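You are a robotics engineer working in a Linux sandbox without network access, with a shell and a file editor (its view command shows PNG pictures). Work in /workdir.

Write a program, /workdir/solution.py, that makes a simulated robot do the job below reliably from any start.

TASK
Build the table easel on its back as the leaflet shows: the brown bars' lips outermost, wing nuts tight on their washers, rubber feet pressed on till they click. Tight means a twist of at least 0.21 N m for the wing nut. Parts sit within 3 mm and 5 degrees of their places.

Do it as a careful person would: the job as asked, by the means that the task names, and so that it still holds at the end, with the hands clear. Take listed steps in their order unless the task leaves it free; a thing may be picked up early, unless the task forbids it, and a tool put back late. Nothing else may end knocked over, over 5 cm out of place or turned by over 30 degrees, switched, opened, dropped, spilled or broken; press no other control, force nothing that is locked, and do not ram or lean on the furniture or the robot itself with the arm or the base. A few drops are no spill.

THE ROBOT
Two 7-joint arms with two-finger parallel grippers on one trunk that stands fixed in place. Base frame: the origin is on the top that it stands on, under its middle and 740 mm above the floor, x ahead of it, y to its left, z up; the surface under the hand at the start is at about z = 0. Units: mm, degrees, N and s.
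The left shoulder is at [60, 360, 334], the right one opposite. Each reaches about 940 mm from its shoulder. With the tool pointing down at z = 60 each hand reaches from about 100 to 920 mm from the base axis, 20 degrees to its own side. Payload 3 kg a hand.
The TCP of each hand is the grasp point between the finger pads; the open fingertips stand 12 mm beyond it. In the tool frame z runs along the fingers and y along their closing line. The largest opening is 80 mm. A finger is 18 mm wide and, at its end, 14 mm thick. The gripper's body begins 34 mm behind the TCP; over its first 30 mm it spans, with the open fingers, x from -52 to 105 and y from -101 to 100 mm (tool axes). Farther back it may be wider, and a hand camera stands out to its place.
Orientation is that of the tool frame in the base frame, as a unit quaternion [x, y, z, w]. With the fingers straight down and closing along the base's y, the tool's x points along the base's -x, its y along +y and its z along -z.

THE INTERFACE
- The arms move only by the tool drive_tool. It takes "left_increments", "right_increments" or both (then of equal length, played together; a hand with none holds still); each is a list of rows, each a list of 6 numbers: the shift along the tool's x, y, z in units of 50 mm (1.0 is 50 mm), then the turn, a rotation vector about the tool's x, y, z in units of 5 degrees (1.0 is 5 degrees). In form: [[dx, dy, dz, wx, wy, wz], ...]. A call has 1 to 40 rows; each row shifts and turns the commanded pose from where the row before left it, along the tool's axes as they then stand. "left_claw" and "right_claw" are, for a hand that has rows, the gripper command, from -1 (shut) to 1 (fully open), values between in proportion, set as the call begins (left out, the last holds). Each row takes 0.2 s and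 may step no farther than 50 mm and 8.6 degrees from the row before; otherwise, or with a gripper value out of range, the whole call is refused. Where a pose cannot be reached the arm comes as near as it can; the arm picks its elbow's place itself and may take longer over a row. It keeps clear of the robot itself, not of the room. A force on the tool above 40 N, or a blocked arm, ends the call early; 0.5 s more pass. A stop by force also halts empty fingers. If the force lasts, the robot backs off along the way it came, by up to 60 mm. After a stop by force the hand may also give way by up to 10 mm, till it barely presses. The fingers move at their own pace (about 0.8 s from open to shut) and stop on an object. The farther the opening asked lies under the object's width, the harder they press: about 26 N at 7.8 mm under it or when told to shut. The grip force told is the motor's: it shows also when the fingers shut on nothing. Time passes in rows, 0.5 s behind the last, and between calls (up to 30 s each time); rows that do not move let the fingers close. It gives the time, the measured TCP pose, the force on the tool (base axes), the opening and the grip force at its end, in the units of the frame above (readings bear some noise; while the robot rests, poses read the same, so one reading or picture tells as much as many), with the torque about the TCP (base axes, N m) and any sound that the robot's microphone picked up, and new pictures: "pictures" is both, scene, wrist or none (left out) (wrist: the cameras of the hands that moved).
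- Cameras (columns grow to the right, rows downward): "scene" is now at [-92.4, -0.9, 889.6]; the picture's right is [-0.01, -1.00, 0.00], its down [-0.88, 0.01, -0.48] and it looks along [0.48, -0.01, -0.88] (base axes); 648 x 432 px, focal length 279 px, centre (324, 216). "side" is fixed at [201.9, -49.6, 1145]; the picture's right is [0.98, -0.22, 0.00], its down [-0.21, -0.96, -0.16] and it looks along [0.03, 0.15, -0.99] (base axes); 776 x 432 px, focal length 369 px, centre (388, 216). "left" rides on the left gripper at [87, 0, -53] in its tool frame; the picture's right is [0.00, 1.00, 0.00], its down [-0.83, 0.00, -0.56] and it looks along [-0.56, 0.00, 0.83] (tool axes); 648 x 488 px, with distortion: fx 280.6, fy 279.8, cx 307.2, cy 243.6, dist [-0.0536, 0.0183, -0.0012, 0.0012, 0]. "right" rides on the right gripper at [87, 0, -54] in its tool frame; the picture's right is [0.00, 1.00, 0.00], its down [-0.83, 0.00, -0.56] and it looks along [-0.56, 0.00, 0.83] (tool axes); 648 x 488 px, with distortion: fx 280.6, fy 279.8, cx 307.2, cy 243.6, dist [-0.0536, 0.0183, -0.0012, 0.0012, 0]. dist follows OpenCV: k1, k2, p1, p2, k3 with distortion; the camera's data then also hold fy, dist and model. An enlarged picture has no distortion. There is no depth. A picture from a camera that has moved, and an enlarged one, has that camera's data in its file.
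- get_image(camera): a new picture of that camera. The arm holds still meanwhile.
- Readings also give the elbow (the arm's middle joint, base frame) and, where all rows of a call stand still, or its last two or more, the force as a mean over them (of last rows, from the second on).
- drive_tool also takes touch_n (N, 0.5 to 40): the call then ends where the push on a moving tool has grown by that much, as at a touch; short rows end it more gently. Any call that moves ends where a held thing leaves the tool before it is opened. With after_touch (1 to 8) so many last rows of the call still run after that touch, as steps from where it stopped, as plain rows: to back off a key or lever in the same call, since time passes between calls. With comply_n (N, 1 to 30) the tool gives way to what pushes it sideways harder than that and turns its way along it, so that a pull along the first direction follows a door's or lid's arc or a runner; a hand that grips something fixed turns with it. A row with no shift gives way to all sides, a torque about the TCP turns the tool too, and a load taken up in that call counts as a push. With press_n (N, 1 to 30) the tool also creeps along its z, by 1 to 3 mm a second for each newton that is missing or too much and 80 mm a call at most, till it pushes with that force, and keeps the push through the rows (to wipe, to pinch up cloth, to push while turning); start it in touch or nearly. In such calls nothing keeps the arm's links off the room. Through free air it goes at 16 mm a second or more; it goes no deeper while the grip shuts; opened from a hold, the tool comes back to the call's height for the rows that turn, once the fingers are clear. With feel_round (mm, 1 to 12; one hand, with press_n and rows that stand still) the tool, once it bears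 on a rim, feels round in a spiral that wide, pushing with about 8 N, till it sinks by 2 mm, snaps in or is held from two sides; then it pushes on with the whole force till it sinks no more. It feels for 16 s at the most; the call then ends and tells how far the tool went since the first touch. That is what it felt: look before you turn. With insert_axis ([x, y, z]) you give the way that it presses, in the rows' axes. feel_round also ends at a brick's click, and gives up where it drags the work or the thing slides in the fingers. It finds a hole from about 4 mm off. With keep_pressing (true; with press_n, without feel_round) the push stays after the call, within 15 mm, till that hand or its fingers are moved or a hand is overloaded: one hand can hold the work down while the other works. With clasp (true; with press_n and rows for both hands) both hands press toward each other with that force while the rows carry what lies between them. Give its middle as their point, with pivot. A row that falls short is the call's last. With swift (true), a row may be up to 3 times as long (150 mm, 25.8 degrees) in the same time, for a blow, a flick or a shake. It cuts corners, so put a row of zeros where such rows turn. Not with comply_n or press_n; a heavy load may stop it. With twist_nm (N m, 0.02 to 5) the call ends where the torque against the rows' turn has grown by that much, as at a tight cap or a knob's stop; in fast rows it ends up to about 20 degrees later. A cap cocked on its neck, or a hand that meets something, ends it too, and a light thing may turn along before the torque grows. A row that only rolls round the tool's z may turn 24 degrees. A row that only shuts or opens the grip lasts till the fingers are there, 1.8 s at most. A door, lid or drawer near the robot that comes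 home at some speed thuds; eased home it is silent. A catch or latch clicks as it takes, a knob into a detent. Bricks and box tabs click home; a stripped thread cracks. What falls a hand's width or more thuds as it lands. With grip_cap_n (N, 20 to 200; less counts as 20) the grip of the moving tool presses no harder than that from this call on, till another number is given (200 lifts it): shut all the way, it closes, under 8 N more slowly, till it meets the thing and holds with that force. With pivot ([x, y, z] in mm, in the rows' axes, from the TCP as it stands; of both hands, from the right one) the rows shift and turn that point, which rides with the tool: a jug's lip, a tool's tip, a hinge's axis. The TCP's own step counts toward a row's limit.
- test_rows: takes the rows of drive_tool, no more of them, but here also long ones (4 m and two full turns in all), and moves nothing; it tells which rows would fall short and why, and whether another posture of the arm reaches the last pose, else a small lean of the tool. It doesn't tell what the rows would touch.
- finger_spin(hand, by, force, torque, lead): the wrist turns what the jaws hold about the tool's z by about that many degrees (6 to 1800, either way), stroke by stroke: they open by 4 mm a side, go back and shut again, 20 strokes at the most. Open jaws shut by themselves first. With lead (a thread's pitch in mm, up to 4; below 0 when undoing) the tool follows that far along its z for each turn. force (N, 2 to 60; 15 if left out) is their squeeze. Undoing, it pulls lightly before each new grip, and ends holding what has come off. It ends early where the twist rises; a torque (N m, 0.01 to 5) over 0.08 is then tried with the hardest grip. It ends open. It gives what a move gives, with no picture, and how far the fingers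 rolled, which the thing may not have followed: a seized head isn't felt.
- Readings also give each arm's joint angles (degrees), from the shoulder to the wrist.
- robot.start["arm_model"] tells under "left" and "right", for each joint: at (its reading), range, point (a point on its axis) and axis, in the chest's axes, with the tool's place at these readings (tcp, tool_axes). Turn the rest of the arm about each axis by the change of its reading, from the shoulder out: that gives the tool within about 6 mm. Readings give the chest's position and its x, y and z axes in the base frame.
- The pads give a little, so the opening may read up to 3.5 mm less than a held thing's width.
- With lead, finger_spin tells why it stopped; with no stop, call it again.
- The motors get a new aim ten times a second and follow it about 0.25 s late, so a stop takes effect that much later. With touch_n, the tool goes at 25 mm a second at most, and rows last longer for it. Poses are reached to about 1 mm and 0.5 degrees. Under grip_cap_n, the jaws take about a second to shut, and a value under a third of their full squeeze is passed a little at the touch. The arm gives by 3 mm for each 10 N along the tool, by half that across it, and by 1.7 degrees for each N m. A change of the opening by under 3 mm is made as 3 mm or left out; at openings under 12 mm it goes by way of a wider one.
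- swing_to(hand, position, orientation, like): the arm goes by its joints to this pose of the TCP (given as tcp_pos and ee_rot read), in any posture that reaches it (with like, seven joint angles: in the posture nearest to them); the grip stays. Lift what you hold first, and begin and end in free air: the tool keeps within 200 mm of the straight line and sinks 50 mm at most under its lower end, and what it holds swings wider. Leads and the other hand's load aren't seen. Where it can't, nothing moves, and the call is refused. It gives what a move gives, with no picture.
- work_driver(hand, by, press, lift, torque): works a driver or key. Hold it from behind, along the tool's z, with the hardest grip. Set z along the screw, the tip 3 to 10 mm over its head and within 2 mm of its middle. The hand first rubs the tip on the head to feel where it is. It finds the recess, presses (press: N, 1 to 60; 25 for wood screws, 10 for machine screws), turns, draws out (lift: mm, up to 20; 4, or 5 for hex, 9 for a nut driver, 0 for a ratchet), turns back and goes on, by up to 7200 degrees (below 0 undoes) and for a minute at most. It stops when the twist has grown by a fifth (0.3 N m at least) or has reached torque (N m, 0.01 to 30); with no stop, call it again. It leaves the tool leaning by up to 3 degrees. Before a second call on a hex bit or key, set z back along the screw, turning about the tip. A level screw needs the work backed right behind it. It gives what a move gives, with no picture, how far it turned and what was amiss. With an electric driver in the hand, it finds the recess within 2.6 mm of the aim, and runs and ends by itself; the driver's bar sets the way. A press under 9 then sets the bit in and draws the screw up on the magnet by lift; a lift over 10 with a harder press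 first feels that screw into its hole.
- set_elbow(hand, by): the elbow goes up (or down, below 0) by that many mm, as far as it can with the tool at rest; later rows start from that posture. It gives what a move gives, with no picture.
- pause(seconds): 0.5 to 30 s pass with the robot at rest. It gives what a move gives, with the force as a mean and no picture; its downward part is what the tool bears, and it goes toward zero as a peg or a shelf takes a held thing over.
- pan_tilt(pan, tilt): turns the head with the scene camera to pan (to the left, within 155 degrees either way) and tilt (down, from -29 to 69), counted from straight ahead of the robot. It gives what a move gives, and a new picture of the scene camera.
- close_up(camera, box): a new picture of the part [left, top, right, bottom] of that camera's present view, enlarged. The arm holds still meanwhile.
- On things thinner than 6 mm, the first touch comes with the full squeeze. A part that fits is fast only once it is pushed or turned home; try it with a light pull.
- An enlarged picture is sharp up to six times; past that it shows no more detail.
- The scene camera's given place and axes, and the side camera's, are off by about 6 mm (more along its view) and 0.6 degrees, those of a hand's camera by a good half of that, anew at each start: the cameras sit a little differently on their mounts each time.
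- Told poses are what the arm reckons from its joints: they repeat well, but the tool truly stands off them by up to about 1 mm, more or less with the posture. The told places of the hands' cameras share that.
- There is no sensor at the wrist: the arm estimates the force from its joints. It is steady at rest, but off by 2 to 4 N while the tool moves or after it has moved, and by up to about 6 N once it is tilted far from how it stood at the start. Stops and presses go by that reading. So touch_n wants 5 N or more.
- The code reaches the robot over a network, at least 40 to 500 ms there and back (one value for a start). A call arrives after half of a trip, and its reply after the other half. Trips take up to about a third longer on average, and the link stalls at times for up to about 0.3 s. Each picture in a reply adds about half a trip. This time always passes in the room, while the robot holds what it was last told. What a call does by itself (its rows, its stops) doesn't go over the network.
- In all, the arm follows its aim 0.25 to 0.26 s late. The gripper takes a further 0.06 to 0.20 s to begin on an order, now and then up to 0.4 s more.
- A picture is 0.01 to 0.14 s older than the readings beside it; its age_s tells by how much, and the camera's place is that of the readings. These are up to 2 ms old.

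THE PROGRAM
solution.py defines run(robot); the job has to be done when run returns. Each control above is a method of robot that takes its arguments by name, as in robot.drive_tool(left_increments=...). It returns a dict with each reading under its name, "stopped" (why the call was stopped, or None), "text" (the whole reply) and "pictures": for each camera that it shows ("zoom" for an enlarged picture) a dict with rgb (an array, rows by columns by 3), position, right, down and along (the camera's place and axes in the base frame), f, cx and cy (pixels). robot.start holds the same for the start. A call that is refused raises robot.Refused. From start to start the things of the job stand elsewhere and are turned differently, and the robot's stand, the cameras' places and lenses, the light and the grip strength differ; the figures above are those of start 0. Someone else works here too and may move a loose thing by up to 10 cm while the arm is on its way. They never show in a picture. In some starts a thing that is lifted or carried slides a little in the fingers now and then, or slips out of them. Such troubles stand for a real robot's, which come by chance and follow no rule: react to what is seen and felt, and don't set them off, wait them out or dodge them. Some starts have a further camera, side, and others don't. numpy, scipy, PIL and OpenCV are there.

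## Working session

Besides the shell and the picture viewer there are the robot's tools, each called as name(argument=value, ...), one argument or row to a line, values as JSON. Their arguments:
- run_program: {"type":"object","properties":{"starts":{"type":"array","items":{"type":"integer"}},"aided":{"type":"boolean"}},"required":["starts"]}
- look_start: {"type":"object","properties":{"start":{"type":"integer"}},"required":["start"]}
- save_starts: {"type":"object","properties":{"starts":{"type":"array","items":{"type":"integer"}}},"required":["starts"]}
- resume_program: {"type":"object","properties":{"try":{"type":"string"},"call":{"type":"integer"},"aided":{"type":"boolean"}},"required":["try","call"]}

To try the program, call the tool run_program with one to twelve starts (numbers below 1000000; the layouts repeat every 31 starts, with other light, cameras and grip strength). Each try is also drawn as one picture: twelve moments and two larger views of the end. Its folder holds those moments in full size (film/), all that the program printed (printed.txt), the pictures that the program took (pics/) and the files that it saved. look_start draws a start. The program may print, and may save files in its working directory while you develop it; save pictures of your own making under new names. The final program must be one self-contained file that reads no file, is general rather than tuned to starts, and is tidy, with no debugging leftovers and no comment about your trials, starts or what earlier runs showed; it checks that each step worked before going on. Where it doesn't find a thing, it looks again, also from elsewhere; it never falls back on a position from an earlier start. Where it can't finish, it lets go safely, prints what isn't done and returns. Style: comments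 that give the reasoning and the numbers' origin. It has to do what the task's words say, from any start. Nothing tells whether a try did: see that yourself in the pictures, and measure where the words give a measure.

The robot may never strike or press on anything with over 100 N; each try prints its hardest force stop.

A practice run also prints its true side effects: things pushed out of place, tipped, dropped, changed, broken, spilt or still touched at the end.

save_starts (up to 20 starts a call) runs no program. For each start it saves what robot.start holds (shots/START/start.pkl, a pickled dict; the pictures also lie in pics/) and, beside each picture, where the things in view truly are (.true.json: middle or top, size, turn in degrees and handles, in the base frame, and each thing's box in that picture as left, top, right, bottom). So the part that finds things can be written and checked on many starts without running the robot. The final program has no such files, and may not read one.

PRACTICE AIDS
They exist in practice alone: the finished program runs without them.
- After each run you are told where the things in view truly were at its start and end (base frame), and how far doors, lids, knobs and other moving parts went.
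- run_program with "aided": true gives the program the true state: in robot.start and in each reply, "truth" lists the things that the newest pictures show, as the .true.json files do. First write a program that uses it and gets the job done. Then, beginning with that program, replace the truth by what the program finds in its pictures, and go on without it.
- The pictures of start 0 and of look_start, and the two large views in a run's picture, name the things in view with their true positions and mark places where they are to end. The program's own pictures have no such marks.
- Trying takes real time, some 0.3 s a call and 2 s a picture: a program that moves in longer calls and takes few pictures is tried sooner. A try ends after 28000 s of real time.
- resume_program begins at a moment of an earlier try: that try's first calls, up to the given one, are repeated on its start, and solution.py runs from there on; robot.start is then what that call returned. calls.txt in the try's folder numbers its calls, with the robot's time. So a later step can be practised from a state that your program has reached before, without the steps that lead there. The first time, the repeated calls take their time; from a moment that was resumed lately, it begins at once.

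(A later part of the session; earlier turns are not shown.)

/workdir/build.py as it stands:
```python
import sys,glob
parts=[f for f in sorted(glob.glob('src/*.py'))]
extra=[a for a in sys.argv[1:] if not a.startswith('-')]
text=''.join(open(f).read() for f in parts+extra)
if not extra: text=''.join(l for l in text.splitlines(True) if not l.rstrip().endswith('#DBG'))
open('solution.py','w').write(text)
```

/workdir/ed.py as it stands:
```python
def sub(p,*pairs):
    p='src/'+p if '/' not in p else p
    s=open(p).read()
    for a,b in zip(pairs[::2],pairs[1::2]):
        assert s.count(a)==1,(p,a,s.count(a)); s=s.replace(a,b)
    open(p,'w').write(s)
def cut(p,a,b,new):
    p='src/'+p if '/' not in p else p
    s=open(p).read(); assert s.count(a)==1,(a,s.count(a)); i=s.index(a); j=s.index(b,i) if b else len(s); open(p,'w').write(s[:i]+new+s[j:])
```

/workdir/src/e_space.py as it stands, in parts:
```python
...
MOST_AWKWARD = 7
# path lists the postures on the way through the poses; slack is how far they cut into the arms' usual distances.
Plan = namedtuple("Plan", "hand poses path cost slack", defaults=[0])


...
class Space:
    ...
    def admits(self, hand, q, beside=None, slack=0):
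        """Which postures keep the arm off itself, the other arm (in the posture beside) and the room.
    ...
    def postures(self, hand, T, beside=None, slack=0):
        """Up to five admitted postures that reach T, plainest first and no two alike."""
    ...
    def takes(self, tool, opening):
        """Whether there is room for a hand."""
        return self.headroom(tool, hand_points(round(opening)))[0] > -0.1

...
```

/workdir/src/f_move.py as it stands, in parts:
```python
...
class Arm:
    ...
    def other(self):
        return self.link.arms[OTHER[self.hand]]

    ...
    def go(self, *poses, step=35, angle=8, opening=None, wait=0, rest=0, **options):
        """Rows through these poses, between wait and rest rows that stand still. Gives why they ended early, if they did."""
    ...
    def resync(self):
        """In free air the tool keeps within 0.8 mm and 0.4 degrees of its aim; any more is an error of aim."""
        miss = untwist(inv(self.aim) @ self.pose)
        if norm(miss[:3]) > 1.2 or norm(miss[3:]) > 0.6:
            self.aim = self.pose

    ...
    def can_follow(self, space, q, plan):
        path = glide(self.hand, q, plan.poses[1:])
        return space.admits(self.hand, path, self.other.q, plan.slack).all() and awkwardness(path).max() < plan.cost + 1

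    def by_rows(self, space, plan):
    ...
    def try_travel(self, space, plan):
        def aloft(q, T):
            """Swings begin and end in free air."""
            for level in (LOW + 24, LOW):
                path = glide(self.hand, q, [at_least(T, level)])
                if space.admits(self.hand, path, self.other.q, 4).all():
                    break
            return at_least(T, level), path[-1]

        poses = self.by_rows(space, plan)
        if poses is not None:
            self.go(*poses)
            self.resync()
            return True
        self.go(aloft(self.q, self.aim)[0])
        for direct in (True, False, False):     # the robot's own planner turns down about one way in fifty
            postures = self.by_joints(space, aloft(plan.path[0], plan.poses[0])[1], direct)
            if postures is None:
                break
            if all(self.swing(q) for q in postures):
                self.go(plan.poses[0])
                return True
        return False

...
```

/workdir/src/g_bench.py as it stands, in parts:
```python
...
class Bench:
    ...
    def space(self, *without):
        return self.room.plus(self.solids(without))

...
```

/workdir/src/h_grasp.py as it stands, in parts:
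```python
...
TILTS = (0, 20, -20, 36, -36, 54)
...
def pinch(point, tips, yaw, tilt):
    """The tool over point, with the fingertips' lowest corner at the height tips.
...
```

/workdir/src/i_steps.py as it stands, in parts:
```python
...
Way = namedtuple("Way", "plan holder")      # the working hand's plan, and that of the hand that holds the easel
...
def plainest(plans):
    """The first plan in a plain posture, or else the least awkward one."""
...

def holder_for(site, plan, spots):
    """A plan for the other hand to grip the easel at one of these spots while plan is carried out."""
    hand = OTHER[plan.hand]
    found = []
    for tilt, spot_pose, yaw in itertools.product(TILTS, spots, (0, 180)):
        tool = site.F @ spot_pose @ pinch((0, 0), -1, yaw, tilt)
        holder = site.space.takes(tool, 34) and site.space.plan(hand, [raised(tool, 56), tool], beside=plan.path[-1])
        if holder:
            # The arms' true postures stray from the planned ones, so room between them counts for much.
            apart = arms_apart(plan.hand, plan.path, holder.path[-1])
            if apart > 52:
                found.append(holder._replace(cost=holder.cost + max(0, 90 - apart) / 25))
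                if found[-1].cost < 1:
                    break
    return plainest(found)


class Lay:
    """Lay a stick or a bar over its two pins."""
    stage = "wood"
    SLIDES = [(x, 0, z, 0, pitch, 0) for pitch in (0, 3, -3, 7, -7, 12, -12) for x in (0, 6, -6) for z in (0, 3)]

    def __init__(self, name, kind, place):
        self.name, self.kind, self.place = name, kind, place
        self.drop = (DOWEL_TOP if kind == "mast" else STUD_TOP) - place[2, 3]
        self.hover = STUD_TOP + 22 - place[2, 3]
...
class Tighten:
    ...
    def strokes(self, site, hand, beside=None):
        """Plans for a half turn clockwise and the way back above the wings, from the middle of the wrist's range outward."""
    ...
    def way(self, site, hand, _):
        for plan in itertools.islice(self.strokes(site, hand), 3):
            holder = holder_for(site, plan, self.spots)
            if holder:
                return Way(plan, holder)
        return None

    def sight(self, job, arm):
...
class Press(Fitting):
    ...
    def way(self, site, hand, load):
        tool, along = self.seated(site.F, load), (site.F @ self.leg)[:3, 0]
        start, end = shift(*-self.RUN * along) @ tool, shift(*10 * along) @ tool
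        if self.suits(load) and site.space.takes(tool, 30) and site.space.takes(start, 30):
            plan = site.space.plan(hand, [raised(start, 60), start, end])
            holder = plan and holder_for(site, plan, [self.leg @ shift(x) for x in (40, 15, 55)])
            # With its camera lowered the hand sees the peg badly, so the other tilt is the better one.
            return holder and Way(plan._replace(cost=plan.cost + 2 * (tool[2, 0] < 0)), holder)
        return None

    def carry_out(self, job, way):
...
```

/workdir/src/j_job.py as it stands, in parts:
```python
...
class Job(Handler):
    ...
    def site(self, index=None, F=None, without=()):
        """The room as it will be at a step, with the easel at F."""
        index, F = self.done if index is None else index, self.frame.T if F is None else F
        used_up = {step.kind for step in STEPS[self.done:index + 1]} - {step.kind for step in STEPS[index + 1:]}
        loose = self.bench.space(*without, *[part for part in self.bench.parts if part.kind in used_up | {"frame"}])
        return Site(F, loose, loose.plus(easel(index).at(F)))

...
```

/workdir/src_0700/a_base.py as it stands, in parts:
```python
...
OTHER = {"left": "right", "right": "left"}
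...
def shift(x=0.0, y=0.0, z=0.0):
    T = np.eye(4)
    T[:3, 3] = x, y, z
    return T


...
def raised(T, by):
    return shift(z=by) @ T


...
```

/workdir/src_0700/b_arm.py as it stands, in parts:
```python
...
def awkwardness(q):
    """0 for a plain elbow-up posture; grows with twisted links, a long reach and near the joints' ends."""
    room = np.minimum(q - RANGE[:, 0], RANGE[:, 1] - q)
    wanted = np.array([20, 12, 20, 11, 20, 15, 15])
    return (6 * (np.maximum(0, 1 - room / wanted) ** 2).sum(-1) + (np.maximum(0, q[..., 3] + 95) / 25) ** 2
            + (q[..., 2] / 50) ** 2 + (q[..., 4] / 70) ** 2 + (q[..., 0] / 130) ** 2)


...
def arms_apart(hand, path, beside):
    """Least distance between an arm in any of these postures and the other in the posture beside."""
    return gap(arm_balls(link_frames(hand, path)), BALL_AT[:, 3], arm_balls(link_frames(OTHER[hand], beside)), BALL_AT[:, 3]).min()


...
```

```bash
cd /workdir; cat > /tmp/e3.py <<'EOF'
from ed import *
sub('e_space.py', '''# path lists the postures on the way through the poses; slack is how far they cut into the arms' usual distances.
Plan = namedtuple("Plan", "hand poses path cost slack", defaults=[0])
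''', '''# path lists the postures on the way through the poses; slack is how far they cut into the arms' usual distances;
# mate, where both arms work together, lists the other arm's postures.
Plan = namedtuple("Plan", "hand poses path cost slack mate", defaults=[0, None])
''')
sub('f_move.py', '''        return space.admits(self.hand, path, self.other.q, plan.slack).all() and awkwardness(path).max() < plan.cost + 1
''', '''        return (space.admits(self.hand, path, self.other.q, plan.slack).all() and awkwardness(path).max() < plan.cost + 1
                and (plan.mate is None or arms_apart(self.other.hand, plan.mate, path[-1]) > 50))
''', '''            self.go(*poses)
            self.resync()
            return True
''', '''            self.go(*poses)
            self.resync()
            # Rows leave the elbow to the robot; a swing puts it just where it is wanted.
            if plan.mate is None or self.can_follow(space, self.q, plan):
                return True
''')
cut('i_steps.py', 'def holder_for(', 'class Lay:', '''def with_holder(site, plan, spots):
    """The Way in which the other hand grips the easel at one of these spots while plan is carried out; or None."""
    hand = OTHER[plan.hand]
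    found = []
    for tilt, spot_pose, yaw in itertools.product(TILTS, spots, (0, 180)):
        tool = site.F @ spot_pose @ pinch((0, 0), -1, yaw, tilt)
        holder = site.space.takes(tool, 34) and site.space.plan(hand, [raised(tool, 56), tool], beside=plan.path[-1])
        if holder:
            # The arms' true postures stray from the planned ones, so room between them counts for much.
            apart = arms_apart(plan.hand, plan.path, holder.path[-1])
            if apart > 54:
                found.append(holder._replace(cost=holder.cost + max(0, 90 - apart) / 25, mate=plan.path))
                if found[-1].cost < 1:
                    break
    holder = plainest(found)
    return holder and Way(plan._replace(mate=holder.path[-1:]), holder)


''')
sub('i_steps.py', '''        for plan in itertools.islice(self.strokes(site, hand), 3):
            holder = holder_for(site, plan, self.spots)
            if holder:
                return Way(plan, holder)
        return None
''', '''        ways = (with_holder(site, plan, self.spots) for plan in itertools.islice(self.strokes(site, hand), 3))
        return next(filter(None, ways), None)
''', '''            holder = plan and holder_for(site, plan, [self.leg @ shift(x) for x in (40, 15, 55)])
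            # With its camera lowered the hand sees the peg badly, so the other tilt is the better one.
            return holder and Way(plan._replace(cost=plan.cost + 2 * (tool[2, 0] < 0)), holder)
''', '''            # With its camera lowered the hand sees the peg badly, so the other tilt is the better one.
            plan = plan and plan._replace(cost=plan.cost + 2 * (tool[2, 0] < 0))
            return plan and with_holder(site, plan, [self.leg @ shift(x) for x in (40, 15, 55)])
''')
EOF
python /tmp/e3.py; grep -n holder_for src/* *.py | grep -v "^sol" ; python build.py ex/log.py;  (timeout 570 python dry.py 0 8 9 10 11 12 13 14 | grep -v NOYAW > /tmp/d0.txt &  timeout 570 python dry.py 15 16 17 18 19 20 21 22 | grep -v NOYAW > /tmp/d1.txt; wait); cat /tmp/d0.txt /tmp/d1.txt
```

```text
0 done 19 None cpu 39 {'rows': 1668, 'swing': 48} [frame r 275,40,-90] l r l r r l l! l l l l r <the right arm found no way> r r r r r [frame l 300,120,119] r! [frame r 275,160,90] r
8 done 19 None cpu 25 {'rows': 1742, 'swing': 47} [frame r 300,40,-90] l l l r r l l! l l l l l r r r r r [frame l 275,80,-90] [foot r 362,39,135] l [frame r 300,0,90] [foot r 463,-178,45 makeshift 70/54 slack 0] r
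9 done 19 None cpu 109 {'rows': 1921, 'swing': 55} [frame r 300,120,-59] l l l r r [frame l 425,400,-120] l l l l l l l l [frame l 275,160,-90] l r r r [frame r 250,80,150] r [frame r 275,80,90] [foot l 403,-141,0] r
10 done 15 no nut is to be seen cpu 49 {'rows': 1294, 'swing': 25} [frame r 275,40,-149] l r l r l l l l l r l [frame l 300,0,-59] r l [nut r 427,-232,90 makeshift 69/54 slack 4] r l <no nut is to be seen> <no nut is to be seen> <no nut is to be seen> <no nut is to be seen> [frame r 275,40,-90] <no nut is to be seen> <no nut is to be seen> <no nut is to be seen> <no nut is to be seen>
11 done 19 None cpu 23 {'rows': 2004, 'swing': 25} [frame r 200,-40,0] r r l [frame l 300,-80,0] r r [frame r 350,-40,180] r r r r r l r l r l [nut r 361,-452,0] r l r [frame r 300,-80,180] r
12 done 19 None cpu 87 {'rows': 1886, 'swing': 47} l! r r r [bar r 406,-204,-90 makeshift 24/0 slack 0] r l l l l [frame l 300,120,180] l l l l [frame r 275,80,-149] l r [nut l 313,-29,45 makeshift 32/0 slack 0] r r [frame r 300,120,119] r! [frame r 275,120,90] [foot r 396,-82,0] r!
13 done 15 no nut is to be seen cpu 27 {'rows': 1113, 'swing': 56} [frame l 200,120,90] r r r r r r r! r r [frame r 325,40,59] r r r r r l <no nut is to be seen> <no nut is to be seen> <no nut is to be seen> <no nut is to be seen> [frame r 300,0,0] <no nut is to be seen> <no nut is to be seen> <no nut is to be seen> <no nut is to be seen>
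14 done 19 None cpu 106 {'rows': 2201, 'swing': 53} l! [frame r 275,40,180] l r! [ledge l 237,169,0 makeshift 70/-20 slack 0] r r l l l l! [frame r 300,200,59] r r r r [frame r 300,200,-90] r r [nut r 380,-80,-97] [nut r 354,-21,180] r r [frame r 250,120,119] r! [frame r 250,120,90] r
15 done 19 None cpu 101 {'rows': 1775, 'swing': 53} l l l! r r [frame r 475,-240,-120] l l l l r l [frame r 275,80,180] l l l l [nut l 220,-18,180 makeshift 23/-36 slack 16] <the left arm found no way> [nut l 434,-87,135 makeshift 22/-36 slack 16] <the left arm found no way> [nut r 199,-24,-135 makeshift 22/54 slack 16] r r [frame r 450,-240,90] r [foot r 431,-380,90] r
16 done 19 None cpu 104 {'rows': 1970, 'swing': 65} [frame r 300,160,-30] l r l r [bar r 406,-44,-135 makeshift 24/-36 slack 0] l [frame l 425,400,-120] l l l l l l l l [frame l 275,80,-149] r r [nut r 363,-87,115 makeshift 32/0 slack 0] [nut r 366,-3,-135] r r [frame r 250,120,150] r [frame r 200,80,119] r
17 done 15 no nut is to be seen cpu 19 {'rows': 1327, 'swing': 37} [frame l 275,-320,150] l l l [frame l 350,-40,180] r r r r r r r l r l r r <no nut is to be seen> <no nut is to be seen> <no nut is to be seen> <no nut is to be seen> [frame r 300,-80,180] <no nut is to be seen> <no nut is to be seen> <no nut is to be seen> <no nut is to be seen>
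18 done 15 no nut is to be seen cpu 58 {'rows': 1291, 'swing': 73} [frame l 300,-320,-90] l [frame l 450,0,180] r l r r r r r r r l [frame l 325,-40,180] r l r l <no nut is to be seen> <no nut is to be seen> <no nut is to be seen> <no nut is to be seen> [frame l 300,-120,-149] <no nut is to be seen> <no nut is to be seen> <no nut is to be seen> <no nut is to be seen>
19 done 8 no washer could be reached cpu 23 {'rows': 747, 'swing': 10} [frame r 300,80,59] l r l [ledge r 205,153,45 makeshift 70/0 slack 0] r r l l l <no washer could be reached> <no washer could be reached> <no washer could be reached> <no washer could be reached> [frame r 300,120,59] <no washer could be reached> <no washer could be reached> <no washer could be reached> <no washer could be reached>
20 done 19 None cpu 51 {'rows': 1917, 'swing': 48} [frame r 250,-40,-59] l r l r l l l l l r l [frame r 275,40,59] r r [frame l 275,40,-90] r! r [nut l 218,-104,45 makeshift 31/36 slack 0] l r [frame r 450,-360,90] r r
21 done 19 None cpu 22 {'rows': 1464, 'swing': 81} l l l r r [frame l 325,0,59] r r! r r l r r r r l r l [frame r 275,0,119] r! [frame r 275,0,180] r
22 done 19 None cpu 36 {'rows': 1732, 'swing': 38} r l r r [bar r 467,-363,0 makeshift 24/0 slack 0] r l l l! r! [frame r 300,80,29] l r l r r l r l [frame l 300,0,119] r! [frame l 250,0,90] r
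```

```bash
cd /workdir; python build.py ex/log.py; python -c "import solution"; rm -rf src_034; cp -r src src_034; (nohup timeout 1500 python dry.py 23 24 25 26 27 28 29 30 2>&1 | grep -v NOYAW > /tmp/d2.txt &) ; (nohup sh -c 'for i in 1 2 3; do sleep 900; top -bn1 | head -12; done' > /tmp/top.txt 2>&1 &); ls ex
```

```text
base.py
cap.py
e1.py
e2.py
e3.py
e4.py
e5.py
fix0.py
h.py
kin.py
log.py
p1.py
p2.py
p3.py
p4.py
p5.py
p6.py
p7.py
r1.py
sk.py
sv.py
sv2.py
sv3.py
```

run_program(
  starts=[187,191,192,194,196,198,199,200,201,205,211,214],
)

```text
start 187: the program ran to its end; ended at 2012 s after 996 calls; force stops 0; side effects: none; picture: runs/034_start187/film.png
truly, at the start (base frame, mm): easel back frame middle [240.0, -249.0, 25.0], turned -110.0 degrees; easel leg middle [327.0, 16.0, 6.0], turned 5.0 degrees; easel leg middle [237.0, 64.0, 6.0], turned 6.0 degrees; easel mast middle [279.0, -47.0, 6.0], turned 174.0 degrees; canvas ledge middle [207.0, -436.0, 16.0], turned -3.0 degrees; top clamp bar middle [422.0, -568.0, 12.0], turned 111.0 degrees; easel washer middle [242.0, -492.0, 18.0], turned 90.0 degrees; easel washer middle [242.0, -544.0, 18.0], turned 90.0 degrees; easel washer middle [242.0, -596.0, 18.0], turned 90.0 degrees; easel washer middle [242.0, -648.0, 18.0], turned 90.0 degrees; wing nut middle [445.0, -691.0, 9.0], turned 86.0 degrees; wing nut middle [138.0, -643.0, 9.0], turned 47.0 degrees; wing nut middle [392.0, -353.0, 9.0], turned 121.0 degrees; wing nut middle [535.0, -539.0, 9.0], turned -16.0 degrees; rubber foot middle [412.0, -410.0, 10.0], turned -157.0 degrees; rubber foot middle [192.0, -735.0, 10.0], turned 50.0 degrees
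truly, at the end (base frame, mm): easel back frame middle [250.0, 0.0, 25.0], turned -180.0 degrees; easel leg middle [276.0, -61.0, 20.0], turned -104.0 degrees; easel leg middle [274.0, 61.0, 20.0], turned -99.0 degrees; easel mast middle [213.0, -1.0, 20.0], turned -179.0 degrees; canvas ledge middle [337.0, 0.0, 42.0], turned 90.0 degrees; top clamp bar middle [163.0, -1.0, 38.0], turned 90.0 degrees; easel washer middle [338.0, -75.0, 39.0], turned 157.0 degrees; easel washer middle [336.0, 75.0, 39.0], turned 5.0 degrees; easel washer middle [163.0, -38.0, 39.0], turned 5.0 degrees; easel washer middle [163.0, 36.0, 39.0], turned -2.0 degrees; wing nut middle [338.0, -75.0, 48.0], turned -176.0 degrees; wing nut middle [337.0, 75.0, 48.0], turned -1.0 degrees; wing nut middle [162.0, -38.0, 48.0], turned 14.0 degrees; wing nut middle [162.0, 36.0, 48.0], turned 174.0 degrees; rubber foot middle [402.0, -88.0, 20.0], turned -102.0 degrees; rubber foot middle [400.0, 90.0, 20.0], turned -77.0 degrees

start 191: the program ran to its end; ended at 1459 s after 900 calls; force stops 3, the hardest at 40 N; side effects: none; picture: runs/034_start191/film.png
truly, at the start (base frame, mm): easel back frame middle [255.0, 61.0, 25.0], turned -93.0 degrees; easel leg middle [269.0, 224.0, 6.0], turned -11.0 degrees; easel leg middle [307.0, 405.0, 6.0], turned 20.0 degrees; easel mast middle [341.0, 513.0, 6.0], turned 178.0 degrees; canvas ledge middle [534.0, -322.0, 16.0], turned -81.0 degrees; top clamp bar middle [186.0, -425.0, 12.0], turned -23.0 degrees; easel washer middle [264.0, -134.0, 18.0], turned 92.0 degrees; easel washer middle [265.0, -186.0, 18.0], turned 92.0 degrees; easel washer middle [267.0, -238.0, 18.0], turned 92.0 degrees; easel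 washer middle [268.0, -289.0, 18.0], turned 92.0 degrees; wing nut middle [422.0, -108.0, 9.0], turned 137.0 degrees; wing nut middle [103.0, -185.0, 9.0], turned 70.0 degrees; wing nut middle [455.0, -311.0, 9.0], turned 18.0 degrees; wing nut middle [48.0, -73.0, 9.0], turned -53.0 degrees; rubber foot middle [363.0, -91.0, 8.0], turned -171.0 degrees; rubber foot middle [371.0, -152.0, 19.0], turned 23.0 degrees
truly, at the end (base frame, mm): easel back frame middle [293.0, 121.0, 25.0], turned -93.0 degrees; easel leg middle [355.0, 143.0, 20.0], turned -87.0 degrees; easel leg middle [232.0, 149.0, 20.0], turned -130.0 degrees; easel mast middle [291.0, 84.0, 20.0], turned -93.0 degrees; canvas ledge middle [297.0, 208.0, 42.0], turned 177.0 degrees; top clamp bar middle [288.0, 34.0, 38.0], turned 177.0 degrees; easel washer middle [371.0, 205.0, 39.0], turned -93.0 degrees; easel washer middle [211.0, 214.0, 39.0], turned 59.0 degrees; easel washer middle [326.0, 31.0, 39.0], turned -70.0 degrees; easel washer middle [252.0, 35.0, 39.0], turned -95.0 degrees; wing nut middle [222.0, 212.0, 48.0], turned -94.0 degrees; wing nut middle [294.0, 43.0, 47.0], turned -178.0 degrees; wing nut middle [320.0, 107.0, 9.0], turned -72.0 degrees; wing nut middle [372.0, 205.0, 48.0], turned 177.0 degrees; rubber foot middle [363.0, -91.0, 8.0], turned -171.0 degrees; rubber foot middle [371.0, -152.0, 19.0], turned 23.0 degrees

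start 192: the program ran to its end; ended at 1273 s after 696 calls; force stops 0; side effects: te back is still touched; te leg1 is still touched; picture: runs/034_start192/film.png
truly, at the start (base frame, mm): easel back frame middle [212.0, 180.0, 25.0], turned -21.0 degrees; easel leg middle [319.0, 406.0, 6.0], turned 7.0 degrees; easel leg middle [343.0, 468.0, 6.0], turned -2.0 degrees; easel mast middle [253.0, 553.0, 6.0], turned -8.0 degrees; canvas ledge middle [368.0, -256.0, 16.0], turned 90.0 degrees; top clamp bar middle [96.0, -175.0, 12.0], turned -51.0 degrees; easel washer middle [192.0, -92.0, 18.0], turned 90.0 degrees; easel washer middle [192.0, -144.0, 18.0], turned 90.0 degrees; easel washer middle [192.0, -196.0, 18.0], turned 90.0 degrees; easel washer middle [192.0, -248.0, 18.0], turned 90.0 degrees; wing nut middle [308.0, 16.0, 9.0], turned -18.0 degrees; wing nut middle [300.0, -72.0, 18.0], turned 74.0 degrees; wing nut middle [262.0, -367.0, 9.0], turned 10.0 degrees; wing nut middle [244.0, -187.0, 18.0], turned -146.0 degrees; rubber foot middle [366.0, 1.0, 10.0], turned 86.0 degrees; rubber foot middle [280.0, -290.0, 10.0], turned 104.0 degrees
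truly, at the end (base frame, mm): easel back frame middle [217.0, 418.0, 114.0], turned -117.0 degrees; easel leg middle [278.0, 403.0, 93.0], turned -117.0 degrees; easel leg middle [170.0, 458.0, 93.0], turned -117.0 degrees; easel mast middle [204.0, 391.0, 136.0], turned -117.0 degrees; canvas ledge middle [252.0, 484.0, 65.0], turned 153.0 degrees; top clamp bar middle [193.0, 370.0, 183.0], turned 153.0 degrees; easel washer middle [160.0, 387.0, 184.0], turned -164.0 degrees; easel washer middle [339.0, 455.0, 1.0], turned 66.0 degrees; easel washer middle [644.0, 540.0, 1.0], turned -165.0 degrees; easel washer middle [317.0, 448.0, 64.0], turned -5.0 degrees; wing nut middle [320.0, 454.0, 70.0], turned 79.0 degrees; wing nut middle [300.0, -72.0, 18.0], turned 74.0 degrees; wing nut middle [262.0, -367.0, 9.0], turned 10.0 degrees; wing nut middle [244.0, -187.0, 18.0], turned -146.0 degrees; rubber foot middle [366.0, 1.0, 10.0], turned 86.0 degrees; rubber foot middle [280.0, -290.0, 10.0], turned 104.0 degrees

start 194: the program ran to its end; ended at 284 s after 132 calls; force stops 0; side effects: none; picture: runs/034_start194/film.png
truly, at the start (base frame, mm): easel back frame middle [222.0, 148.0, 25.0], turned 58.0 degrees; easel leg middle [400.0, 372.0, 6.0], turned 4.0 degrees; easel leg middle [386.0, 423.0, 6.0], turned 0.0 degrees; easel mast middle [428.0, 505.0, 6.0], turned 163.0 degrees; canvas ledge middle [416.0, -204.0, 16.0], turned -88.0 degrees; top clamp bar middle [476.0, -239.0, 12.0], turned -98.0 degrees; easel washer middle [226.0, -202.0, 18.0], turned 101.0 degrees; easel washer middle [236.0, -253.0, 18.0], turned 101.0 degrees; easel washer middle [246.0, -305.0, 18.0], turned 101.0 degrees; easel washer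 middle [256.0, -356.0, 18.0], turned 101.0 degrees; wing nut middle [356.0, -112.0, 9.0], turned 73.0 degrees; wing nut middle [446.0, -380.0, 9.0], turned 84.0 degrees; wing nut middle [231.0, -91.0, 9.0], turned 66.0 degrees; rubber foot middle [664.0, -189.0, 10.0], turned 43.0 degrees; rubber foot middle [531.0, -170.0, 10.0], turned 47.0 degrees; easel leaflet middle [583.0, 93.0, 133.0], turned -90.0 degrees
truly, at the end (base frame, mm): easel back frame middle [304.0, 40.0, 25.0], turned -91.0 degrees; easel leg middle [336.0, 100.0, 22.0], turned -165.0 degrees; easel leg middle [386.0, 423.0, 6.0], turned 0.0 degrees; easel mast middle [303.0, 3.0, 20.0], turned -91.0 degrees; canvas ledge middle [416.0, -204.0, 16.0], turned -88.0 degrees; top clamp bar middle [476.0, -239.0, 12.0], turned -98.0 degrees; easel washer middle [226.0, -202.0, 18.0], turned 101.0 degrees; easel washer middle [236.0, -253.0, 18.0], turned 101.0 degrees; easel washer middle [246.0, -305.0, 18.0], turned 101.0 degrees; easel washer middle [256.0, -356.0, 18.0], turned 101.0 degrees; wing nut middle [356.0, -112.0, 9.0], turned 73.0 degrees; wing nut middle [446.0, -380.0, 9.0], turned 84.0 degrees; wing nut middle [295.0, -380.0, 11.0], turned 118.0 degrees; wing nut middle [231.0, -91.0, 9.0], turned 66.0 degrees; rubber foot middle [664.0, -189.0, 10.0], turned 43.0 degrees; rubber foot middle [531.0, -170.0, 10.0], turned 47.0 degrees
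truly, parts that move: light switch rocker turns from -7 (shut) to 7 (open) degrees: 7 at the start, 7 to 7 on the way, 7 at the end

start 196: the program ran to its end; ended at 1511 s after 791 calls; force stops 0; side effects: none; picture: runs/034_start196/film.png
truly, at the start (base frame, mm): easel back frame middle [236.0, 155.0, 25.0], turned 84.0 degrees; easel leg middle [324.0, 330.0, 6.0], turned 4.0 degrees; easel leg middle [335.0, 378.0, 6.0], turned 3.0 degrees; easel mast middle [352.0, 464.0, 6.0], turned -164.0 degrees; canvas ledge middle [409.0, -249.0, 16.0], turned 96.0 degrees; top clamp bar middle [205.0, -114.0, 12.0], turned -9.0 degrees; easel washer middle [237.0, -189.0, 18.0], turned 94.0 degrees; easel washer middle [241.0, -241.0, 18.0], turned 94.0 degrees; easel washer middle [244.0, -293.0, 18.0], turned 94.0 degrees; easel washer middle [247.0, -345.0, 18.0], turned 94.0 degrees; wing nut middle [339.0, -248.0, 18.0], turned 63.0 degrees; wing nut middle [168.0, -398.0, 9.0], turned 141.0 degrees; wing nut middle [353.0, -61.0, 9.0], turned 24.0 degrees; wing nut middle [346.0, -411.0, 9.0], turned -117.0 degrees; rubber foot middle [481.0, -293.0, 10.0], turned -31.0 degrees; rubber foot middle [519.0, -254.0, 10.0], turned 5.0 degrees
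truly, at the end (base frame, mm): easel back frame middle [275.0, 40.0, 25.0], turned -90.0 degrees; easel leg middle [335.0, 66.0, 20.0], turned 165.0 degrees; easel leg middle [213.0, 64.0, 20.0], turned -93.0 degrees; easel mast middle [275.0, 2.0, 20.0], turned -90.0 degrees; canvas ledge middle [275.0, 127.0, 42.0], turned -180.0 degrees; top clamp bar middle [274.0, -47.0, 38.0], turned 180.0 degrees; easel washer middle [349.0, 128.0, 39.0], turned -90.0 degrees; easel washer middle [199.0, 128.0, 39.0], turned 120.0 degrees; easel washer middle [312.0, -47.0, 39.0], turned -70.0 degrees; easel washer middle [238.0, -48.0, 39.0], turned 82.0 degrees; wing nut middle [312.0, -48.0, 48.0], turned -105.0 degrees; wing nut middle [168.0, -397.0, 9.0], turned 145.0 degrees; wing nut middle [349.0, 128.0, 48.0], turned -86.0 degrees; wing nut middle [199.0, 127.0, 48.0], turned -83.0 degrees; rubber foot middle [481.0, -293.0, 10.0], turned -31.0 degrees; rubber foot middle [519.0, -254.0, 10.0], turned 5.0 degrees

start 198: the program ran to its end; ended at 115 s after 94 calls; force stops 0; side effects: none; picture: runs/034_start198/film.png
truly, at the start (base frame, mm): easel back frame middle [256.0, 44.0, 25.0], turned 177.0 degrees; easel leg middle [226.0, 232.0, 6.0], turned 24.0 degrees; easel leg middle [271.0, 339.0, 6.0], turned 1.0 degrees; easel mast middle [336.0, 449.0, 6.0], turned 20.0 degrees; canvas ledge middle [408.0, -254.0, 16.0], turned -101.0 degrees; top clamp bar middle [618.0, -295.0, 12.0], turned -16.0 degrees; easel washer middle [217.0, -142.0, 18.0], turned 96.0 degrees; easel washer middle [223.0, -194.0, 18.0], turned 96.0 degrees; easel washer middle [228.0, -246.0, 18.0], turned 96.0 degrees; easel washer middle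 [234.0, -297.0, 18.0], turned 96.0 degrees; wing nut middle [308.0, -233.0, 18.0], turned 153.0 degrees; wing nut middle [260.0, -98.0, 9.0], turned 28.0 degrees; wing nut middle [138.0, -86.0, 9.0], turned 132.0 degrees; wing nut middle [286.0, -430.0, 9.0], turned 98.0 degrees; rubber foot middle [517.0, -309.0, 10.0], turned -129.0 degrees; rubber foot middle [415.0, -20.0, 10.0], turned 34.0 degrees
truly, at the end (base frame, mm): easel back frame middle [256.0, 44.0, 25.0], turned 177.0 degrees; easel leg middle [226.0, 232.0, 6.0], turned 24.0 degrees; easel leg middle [271.0, 339.0, 6.0], turned 1.0 degrees; easel mast middle [219.0, 46.0, 20.0], turned 178.0 degrees; canvas ledge middle [408.0, -254.0, 16.0], turned -101.0 degrees; top clamp bar middle [618.0, -295.0, 12.0], turned -16.0 degrees; easel washer middle [217.0, -142.0, 18.0], turned 96.0 degrees; easel washer middle [223.0, -194.0, 18.0], turned 96.0 degrees; easel washer middle [228.0, -246.0, 18.0], turned 96.0 degrees; easel washer middle [234.0, -297.0, 18.0], turned 96.0 degrees; wing nut middle [308.0, -233.0, 18.0], turned 153.0 degrees; wing nut middle [260.0, -98.0, 9.0], turned 28.0 degrees; wing nut middle [138.0, -86.0, 9.0], turned 132.0 degrees; wing nut middle [286.0, -430.0, 9.0], turned 98.0 degrees; rubber foot middle [517.0, -309.0, 10.0], turned -129.0 degrees; rubber foot middle [415.0, -20.0, 10.0], turned 34.0 degrees

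start 199: the program ran to its end; ended at 491 s after 294 calls; force stops 0; side effects: none; picture: runs/034_start199/film.png
truly, at the start (base frame, mm): easel back frame middle [327.0, -255.0, 25.0], turned -90.0 degrees; easel leg middle [300.0, -10.0, 6.0], turned 1.0 degrees; easel leg middle [429.0, 93.0, 6.0], turned -13.0 degrees; easel mast middle [304.0, -97.0, 6.0], turned -176.0 degrees; canvas ledge middle [551.0, -655.0, 16.0], turned 90.0 degrees; top clamp bar middle [450.0, -656.0, 12.0], turned -73.0 degrees; easel washer middle [279.0, -464.0, 18.0], turned 85.0 degrees; easel washer middle [274.0, -516.0, 18.0], turned 85.0 degrees; easel washer middle [270.0, -567.0, 18.0], turned 85.0 degrees; easel washer middle [266.0, -619.0, 18.0], turned 85.0 degrees; wing nut middle [345.0, -568.0, 18.0], turned -146.0 degrees; wing nut middle [402.0, -405.0, 9.0], turned 21.0 degrees; wing nut middle [434.0, -457.0, 9.0], turned -36.0 degrees; wing nut middle [175.0, -471.0, 9.0], turned 101.0 degrees; rubber foot middle [208.0, -292.0, 10.0], turned 72.0 degrees; rubber foot middle [173.0, -715.0, 10.0], turned 165.0 degrees
truly, at the end (base frame, mm): easel back frame middle [328.0, -631.0, 37.0], turned -48.0 degrees; easel leg middle [267.0, -653.0, 31.0], turned 101.0 degrees; easel leg middle [357.0, -572.0, 37.0], turned 101.0 degrees; easel mast middle [353.0, -659.0, 28.0], turned -48.0 degrees; canvas ledge middle [217.0, -684.0, 16.0], turned 135.0 degrees; top clamp bar middle [450.0, -656.0, 12.0], turned -73.0 degrees; easel washer middle [279.0, -464.0, 18.0], turned 85.0 degrees; easel washer middle [274.0, -516.0, 18.0], turned 85.0 degrees; easel washer middle [268.0, -568.0, 18.0], turned 86.0 degrees; easel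 washer middle [266.0, -619.0, 18.0], turned 85.0 degrees; wing nut middle [339.0, -572.0, 18.0], turned -145.0 degrees; wing nut middle [402.0, -405.0, 9.0], turned 21.0 degrees; wing nut middle [434.0, -457.0, 9.0], turned -36.0 degrees; wing nut middle [175.0, -471.0, 9.0], turned 101.0 degrees; rubber foot middle [208.0, -292.0, 10.0], turned 72.0 degrees; rubber foot middle [173.0, -715.0, 10.0], turned 165.0 degrees

start 200: the program ran to its end; ended at 640 s after 423 calls; force stops 1, the hardest at 40 N; side effects: colours leaflet was pushed out of place; picture: runs/034_start200/film.png
truly, at the start (base frame, mm): easel back frame middle [221.0, 85.0, 25.0], turned 81.0 degrees; easel leg middle [468.0, 315.0, 6.0], turned -1.0 degrees; easel leg middle [354.0, 365.0, 6.0], turned 3.0 degrees; easel mast middle [291.0, 423.0, 6.0], turned -10.0 degrees; canvas ledge middle [51.0, -182.0, 16.0], turned -88.0 degrees; top clamp bar middle [543.0, -269.0, 12.0], turned 9.0 degrees; easel washer middle [267.0, -199.0, 18.0], turned 97.0 degrees; easel washer middle [274.0, -251.0, 18.0], turned 97.0 degrees; easel washer middle [280.0, -302.0, 18.0], turned 97.0 degrees; easel washer middle [287.0, -354.0, 18.0], turned 97.0 degrees; wing nut middle [401.0, -353.0, 18.0], turned 21.0 degrees; wing nut middle [412.0, -266.0, 5.0], turned 82.0 degrees; wing nut middle [443.0, -223.0, 9.0], turned 94.0 degrees; wing nut middle [322.0, -78.0, 9.0], turned -167.0 degrees; rubber foot middle [317.0, -125.0, 10.0], turned -57.0 degrees; rubber foot middle [184.0, -155.0, 10.0], turned 25.0 degrees
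truly, at the end (base frame, mm): easel back frame middle [323.0, 547.0, 36.0], turned 74.0 degrees; easel leg middle [230.0, 509.0, 27.0], turned -157.0 degrees; easel leg middle [354.0, 365.0, 6.0], turned 3.0 degrees; easel mast middle [333.0, 582.0, 35.0], turned 74.0 degrees; canvas ledge middle [51.0, -182.0, 16.0], turned -88.0 degrees; top clamp bar middle [543.0, -269.0, 12.0], turned 9.0 degrees; easel washer middle [267.0, -199.0, 18.0], turned 97.0 degrees; easel washer middle [274.0, -251.0, 18.0], turned 97.0 degrees; easel washer middle [280.0, -302.0, 18.0], turned 97.0 degrees; easel washer middle [287.0, -354.0, 18.0], turned 97.0 degrees; wing nut middle [401.0, -353.0, 18.0], turned 21.0 degrees; wing nut middle [412.0, -266.0, 5.0], turned 82.0 degrees; wing nut middle [443.0, -223.0, 9.0], turned 94.0 degrees; wing nut middle [322.0, -78.0, 9.0], turned -167.0 degrees; rubber foot middle [317.0, -125.0, 10.0], turned -57.0 degrees; rubber foot middle [184.0, -155.0, 10.0], turned 25.0 degrees

start 201: the program ran to its end; ended at 1339 s after 771 calls; force stops 0; side effects: none; picture: runs/034_start201/film.png
truly, at the start (base frame, mm): easel back frame middle [232.0, 92.0, 25.0], turned -92.0 degrees; easel leg middle [286.0, 378.0, 6.0], turned -6.0 degrees; easel leg middle [410.0, 472.0, 6.0], turned -3.0 degrees; easel mast middle [275.0, 590.0, 6.0], turned 176.0 degrees; canvas ledge middle [410.0, -160.0, 16.0], turned -88.0 degrees; top clamp bar middle [472.0, -178.0, 12.0], turned 97.0 degrees; easel washer middle [242.0, -92.0, 18.0], turned 90.0 degrees; easel washer middle [242.0, -144.0, 18.0], turned 90.0 degrees; easel washer middle [242.0, -196.0, 18.0], turned 90.0 degrees; easel washer middle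 [242.0, -248.0, 18.0], turned 90.0 degrees; wing nut middle [358.0, 125.0, 9.0], turned 41.0 degrees; wing nut middle [127.0, -150.0, 9.0], turned -167.0 degrees; wing nut middle [87.0, -44.0, 9.0], turned -15.0 degrees; rubber foot middle [283.0, -312.0, 10.0], turned -87.0 degrees; rubber foot middle [363.0, -54.0, 8.0], turned 162.0 degrees; easel leaflet middle [577.0, 135.0, 133.0], turned -83.0 degrees
truly, at the end (base frame, mm): easel back frame middle [276.0, 79.0, 25.0], turned -180.0 degrees; easel leg middle [301.0, 18.0, 20.0], turned 88.0 degrees; easel leg middle [301.0, 141.0, 20.0], turned 129.0 degrees; easel mast middle [238.0, 79.0, 20.0], turned -179.0 degrees; canvas ledge middle [363.0, 80.0, 42.0], turned 90.0 degrees; top clamp bar middle [188.0, 78.0, 38.0], turned 91.0 degrees; easel washer middle [188.0, 116.0, 39.0], turned -179.0 degrees; easel washer middle [363.0, 154.0, 39.0], turned 179.0 degrees; easel washer middle [364.0, 5.0, 39.0], turned 30.0 degrees; easel washer middle [189.0, 42.0, 39.0], turned -180.0 degrees; wing nut middle [364.0, 5.0, 48.0], turned 138.0 degrees; wing nut middle [363.0, 155.0, 48.0], turned 3.0 degrees; wing nut middle [24.0, -238.0, 9.0], turned 71.0 degrees; rubber foot middle [283.0, -312.0, 10.0], turned -87.0 degrees; rubber foot middle [363.0, -54.0, 8.0], turned 162.0 degrees; black paint pan middle [304.0, 659.0, 6.0], turned -92.0 degrees

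start 205: the program ran to its end; ended at 2662 s after 1241 calls; force stops 0; side effects: none; picture: runs/034_start205/film.png
truly, at the start (base frame, mm): easel back frame middle [206.0, 189.0, 25.0], turned -14.0 degrees; easel leg middle [306.0, 359.0, 6.0], turned -5.0 degrees; easel leg middle [371.0, 417.0, 6.0], turned 0.0 degrees; easel mast middle [345.0, 512.0, 6.0], turned 19.0 degrees; canvas ledge middle [394.0, -87.0, 16.0], turned -75.0 degrees; top clamp bar middle [472.0, -218.0, 12.0], turned 74.0 degrees; easel washer middle [174.0, -117.0, 18.0], turned 107.0 degrees; easel washer middle [189.0, -166.0, 18.0], turned 107.0 degrees; easel washer middle [205.0, -216.0, 18.0], turned 107.0 degrees; easel washer middle [220.0, -266.0, 18.0], turned 107.0 degrees; wing nut middle [192.0, -375.0, 9.0], turned -65.0 degrees; wing nut middle [384.0, -317.0, 9.0], turned -44.0 degrees; wing nut middle [470.0, -321.0, 9.0], turned 82.0 degrees; wing nut middle [632.0, -174.0, 9.0], turned 132.0 degrees; rubber foot middle [265.0, -75.0, 19.0], turned -141.0 degrees; rubber foot middle [415.0, -273.0, 10.0], turned 6.0 degrees
truly, at the end (base frame, mm): easel back frame middle [251.0, 161.0, 25.0], turned 91.0 degrees; easel leg middle [190.0, 135.0, 20.0], turned -169.0 degrees; easel leg middle [313.0, 136.0, 20.0], turned 3.0 degrees; easel mast middle [250.0, 198.0, 20.0], turned 91.0 degrees; canvas ledge middle [252.0, 73.0, 42.0], turned 1.0 degrees; top clamp bar middle [250.0, 248.0, 38.0], turned 0.0 degrees; easel washer middle [178.0, 72.0, 39.0], turned 91.0 degrees; easel washer middle [327.0, 75.0, 39.0], turned 92.0 degrees; easel washer middle [213.0, 248.0, 39.0], turned 90.0 degrees; easel washer middle [287.0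, 249.0, 39.0], turned 114.0 degrees; wing nut middle [213.0, 248.0, 48.0], turned 95.0 degrees; wing nut middle [177.0, 72.0, 48.0], turned -56.0 degrees; wing nut middle [327.0, 75.0, 48.0], turned 89.0 degrees; wing nut middle [287.0, 249.0, 48.0], turned -89.0 degrees; rubber foot middle [165.0, 9.0, 20.0], turned 168.0 degrees; rubber foot middle [341.0, 10.0, 20.0], turned -167.0 degrees

start 211: the program ran to its end; ended at 2768 s after 1280 calls; force stops 1, the hardest at 40 N; side effects: none; picture: runs/034_start211/film.png
truly, at the start (base frame, mm): easel back frame middle [265.0, 35.0, 25.0], turned -178.0 degrees; easel leg middle [246.0, 202.0, 6.0], turned 7.0 degrees; easel leg middle [468.0, 297.0, 6.0], turned 19.0 degrees; easel mast middle [490.0, 476.0, 6.0], turned 174.0 degrees; canvas ledge middle [519.0, -327.0, 16.0], turned -43.0 degrees; top clamp bar middle [220.0, -452.0, 12.0], turned -78.0 degrees; easel washer middle [241.0, -185.0, 18.0], turned 91.0 degrees; easel washer middle [241.0, -237.0, 18.0], turned 91.0 degrees; easel washer middle [242.0, -289.0, 18.0], turned 91.0 degrees; easel washer middle [243.0, -341.0, 18.0], turned 91.0 degrees; wing nut middle [334.0, -107.0, 9.0], turned 99.0 degrees; wing nut middle [537.0, -223.0, 9.0], turned 77.0 degrees; wing nut middle [344.0, -355.0, 18.0], turned 96.0 degrees; wing nut middle [115.0, 1.0, 9.0], turned 141.0 degrees; rubber foot middle [408.0, -326.0, 10.0], turned 45.0 degrees; rubber foot middle [356.0, -256.0, 19.0], turned 47.0 degrees
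truly, at the end (base frame, mm): easel back frame middle [200.0, 83.0, 25.0], turned 90.0 degrees; easel leg middle [138.0, 58.0, 20.0], turned -162.0 degrees; easel leg middle [262.0, 58.0, 20.0], turned -4.0 degrees; easel mast middle [199.0, 120.0, 20.0], turned 90.0 degrees; canvas ledge middle [200.0, -5.0, 42.0], turned 0.0 degrees; top clamp bar middle [199.0, 171.0, 38.0], turned 1.0 degrees; easel washer middle [125.0, -5.0, 39.0], turned -150.0 degrees; easel washer middle [275.0, -4.0, 39.0], turned 21.0 degrees; easel washer middle [162.0, 170.0, 39.0], turned -63.0 degrees; easel washer middle [236.0, 171.0, 39.0], turned -101.0 degrees; wing nut middle [162.0, 170.0, 48.0], turned -99.0 degrees; wing nut middle [275.0, -4.0, 48.0], turned 98.0 degrees; wing nut middle [236.0, 171.0, 48.0], turned 86.0 degrees; wing nut middle [125.0, -5.0, 48.0], turned 72.0 degrees; rubber foot middle [112.0, -69.0, 20.0], turned 168.0 degrees; rubber foot middle [383.0, -267.0, 8.0], turned -95.0 degrees

start 214: the program ran to its end; ended at 1818 s after 1074 calls; force stops 0; side effects: none; picture: runs/034_start214/film.png
truly, at the start (base frame, mm): easel back frame middle [230.0, 108.0, 25.0], turned 79.0 degrees; easel leg middle [311.0, 302.0, 6.0], turned -1.0 degrees; easel leg middle [349.0, 354.0, 6.0], turned -1.0 degrees; easel mast middle [335.0, 474.0, 6.0], turned 165.0 degrees; canvas ledge middle [450.0, -265.0, 16.0], turned -82.0 degrees; top clamp bar middle [411.0, 9.0, 12.0], turned -80.0 degrees; easel washer middle [242.0, -192.0, 18.0], turned 90.0 degrees; easel washer middle [242.0, -244.0, 18.0], turned 90.0 degrees; easel washer middle [242.0, -296.0, 18.0], turned 90.0 degrees; easel washer middle [242.0, -348.0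, 18.0], turned 90.0 degrees; wing nut middle [110.0, -218.0, 9.0], turned 107.0 degrees; wing nut middle [131.0, -141.0, 9.0], turned 138.0 degrees; wing nut middle [370.0, -180.0, 11.0], turned -19.0 degrees; wing nut middle [451.0, -403.0, 9.0], turned 80.0 degrees; rubber foot middle [272.0, -128.0, 10.0], turned 121.0 degrees; rubber foot middle [376.0, -229.0, 8.0], turned 97.0 degrees
truly, at the end (base frame, mm): easel back frame middle [246.0, 75.0, 25.0], turned -167.0 degrees; easel leg middle [285.0, 21.0, 20.0], turned -49.0 degrees; easel leg middle [256.0, 141.0, 20.0], turned -159.0 degrees; easel mast middle [209.0, 67.0, 20.0], turned -167.0 degrees; canvas ledge middle [331.0, 94.0, 42.0], turned 103.0 degrees; top clamp bar middle [161.0, 56.0, 38.0], turned 102.0 degrees; easel washer middle [348.0, 21.0, 39.0], turned 16.0 degrees; easel washer middle [314.0, 167.0, 39.0], turned -163.0 degrees; easel washer middle [169.0, 20.0, 39.0], turned -146.0 degrees; easel washer middle [153.0, 91.0, 39.0], turned 157.0 degrees; wing nut middle [367.0, -49.0, 9.0], turned -115.0 degrees; wing nut middle [348.0, 21.0, 54.0], turned 92.0 degrees; wing nut middle [216.0, -63.0, 9.0], turned 61.0 degrees; wing nut middle [217.0, -61.0, 19.0], turned 34.0 degrees; rubber foot middle [272.0, -128.0, 10.0], turned 121.0 degrees; rubber foot middle [383.0, -246.0, 8.0], turned -93.0 degrees
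```

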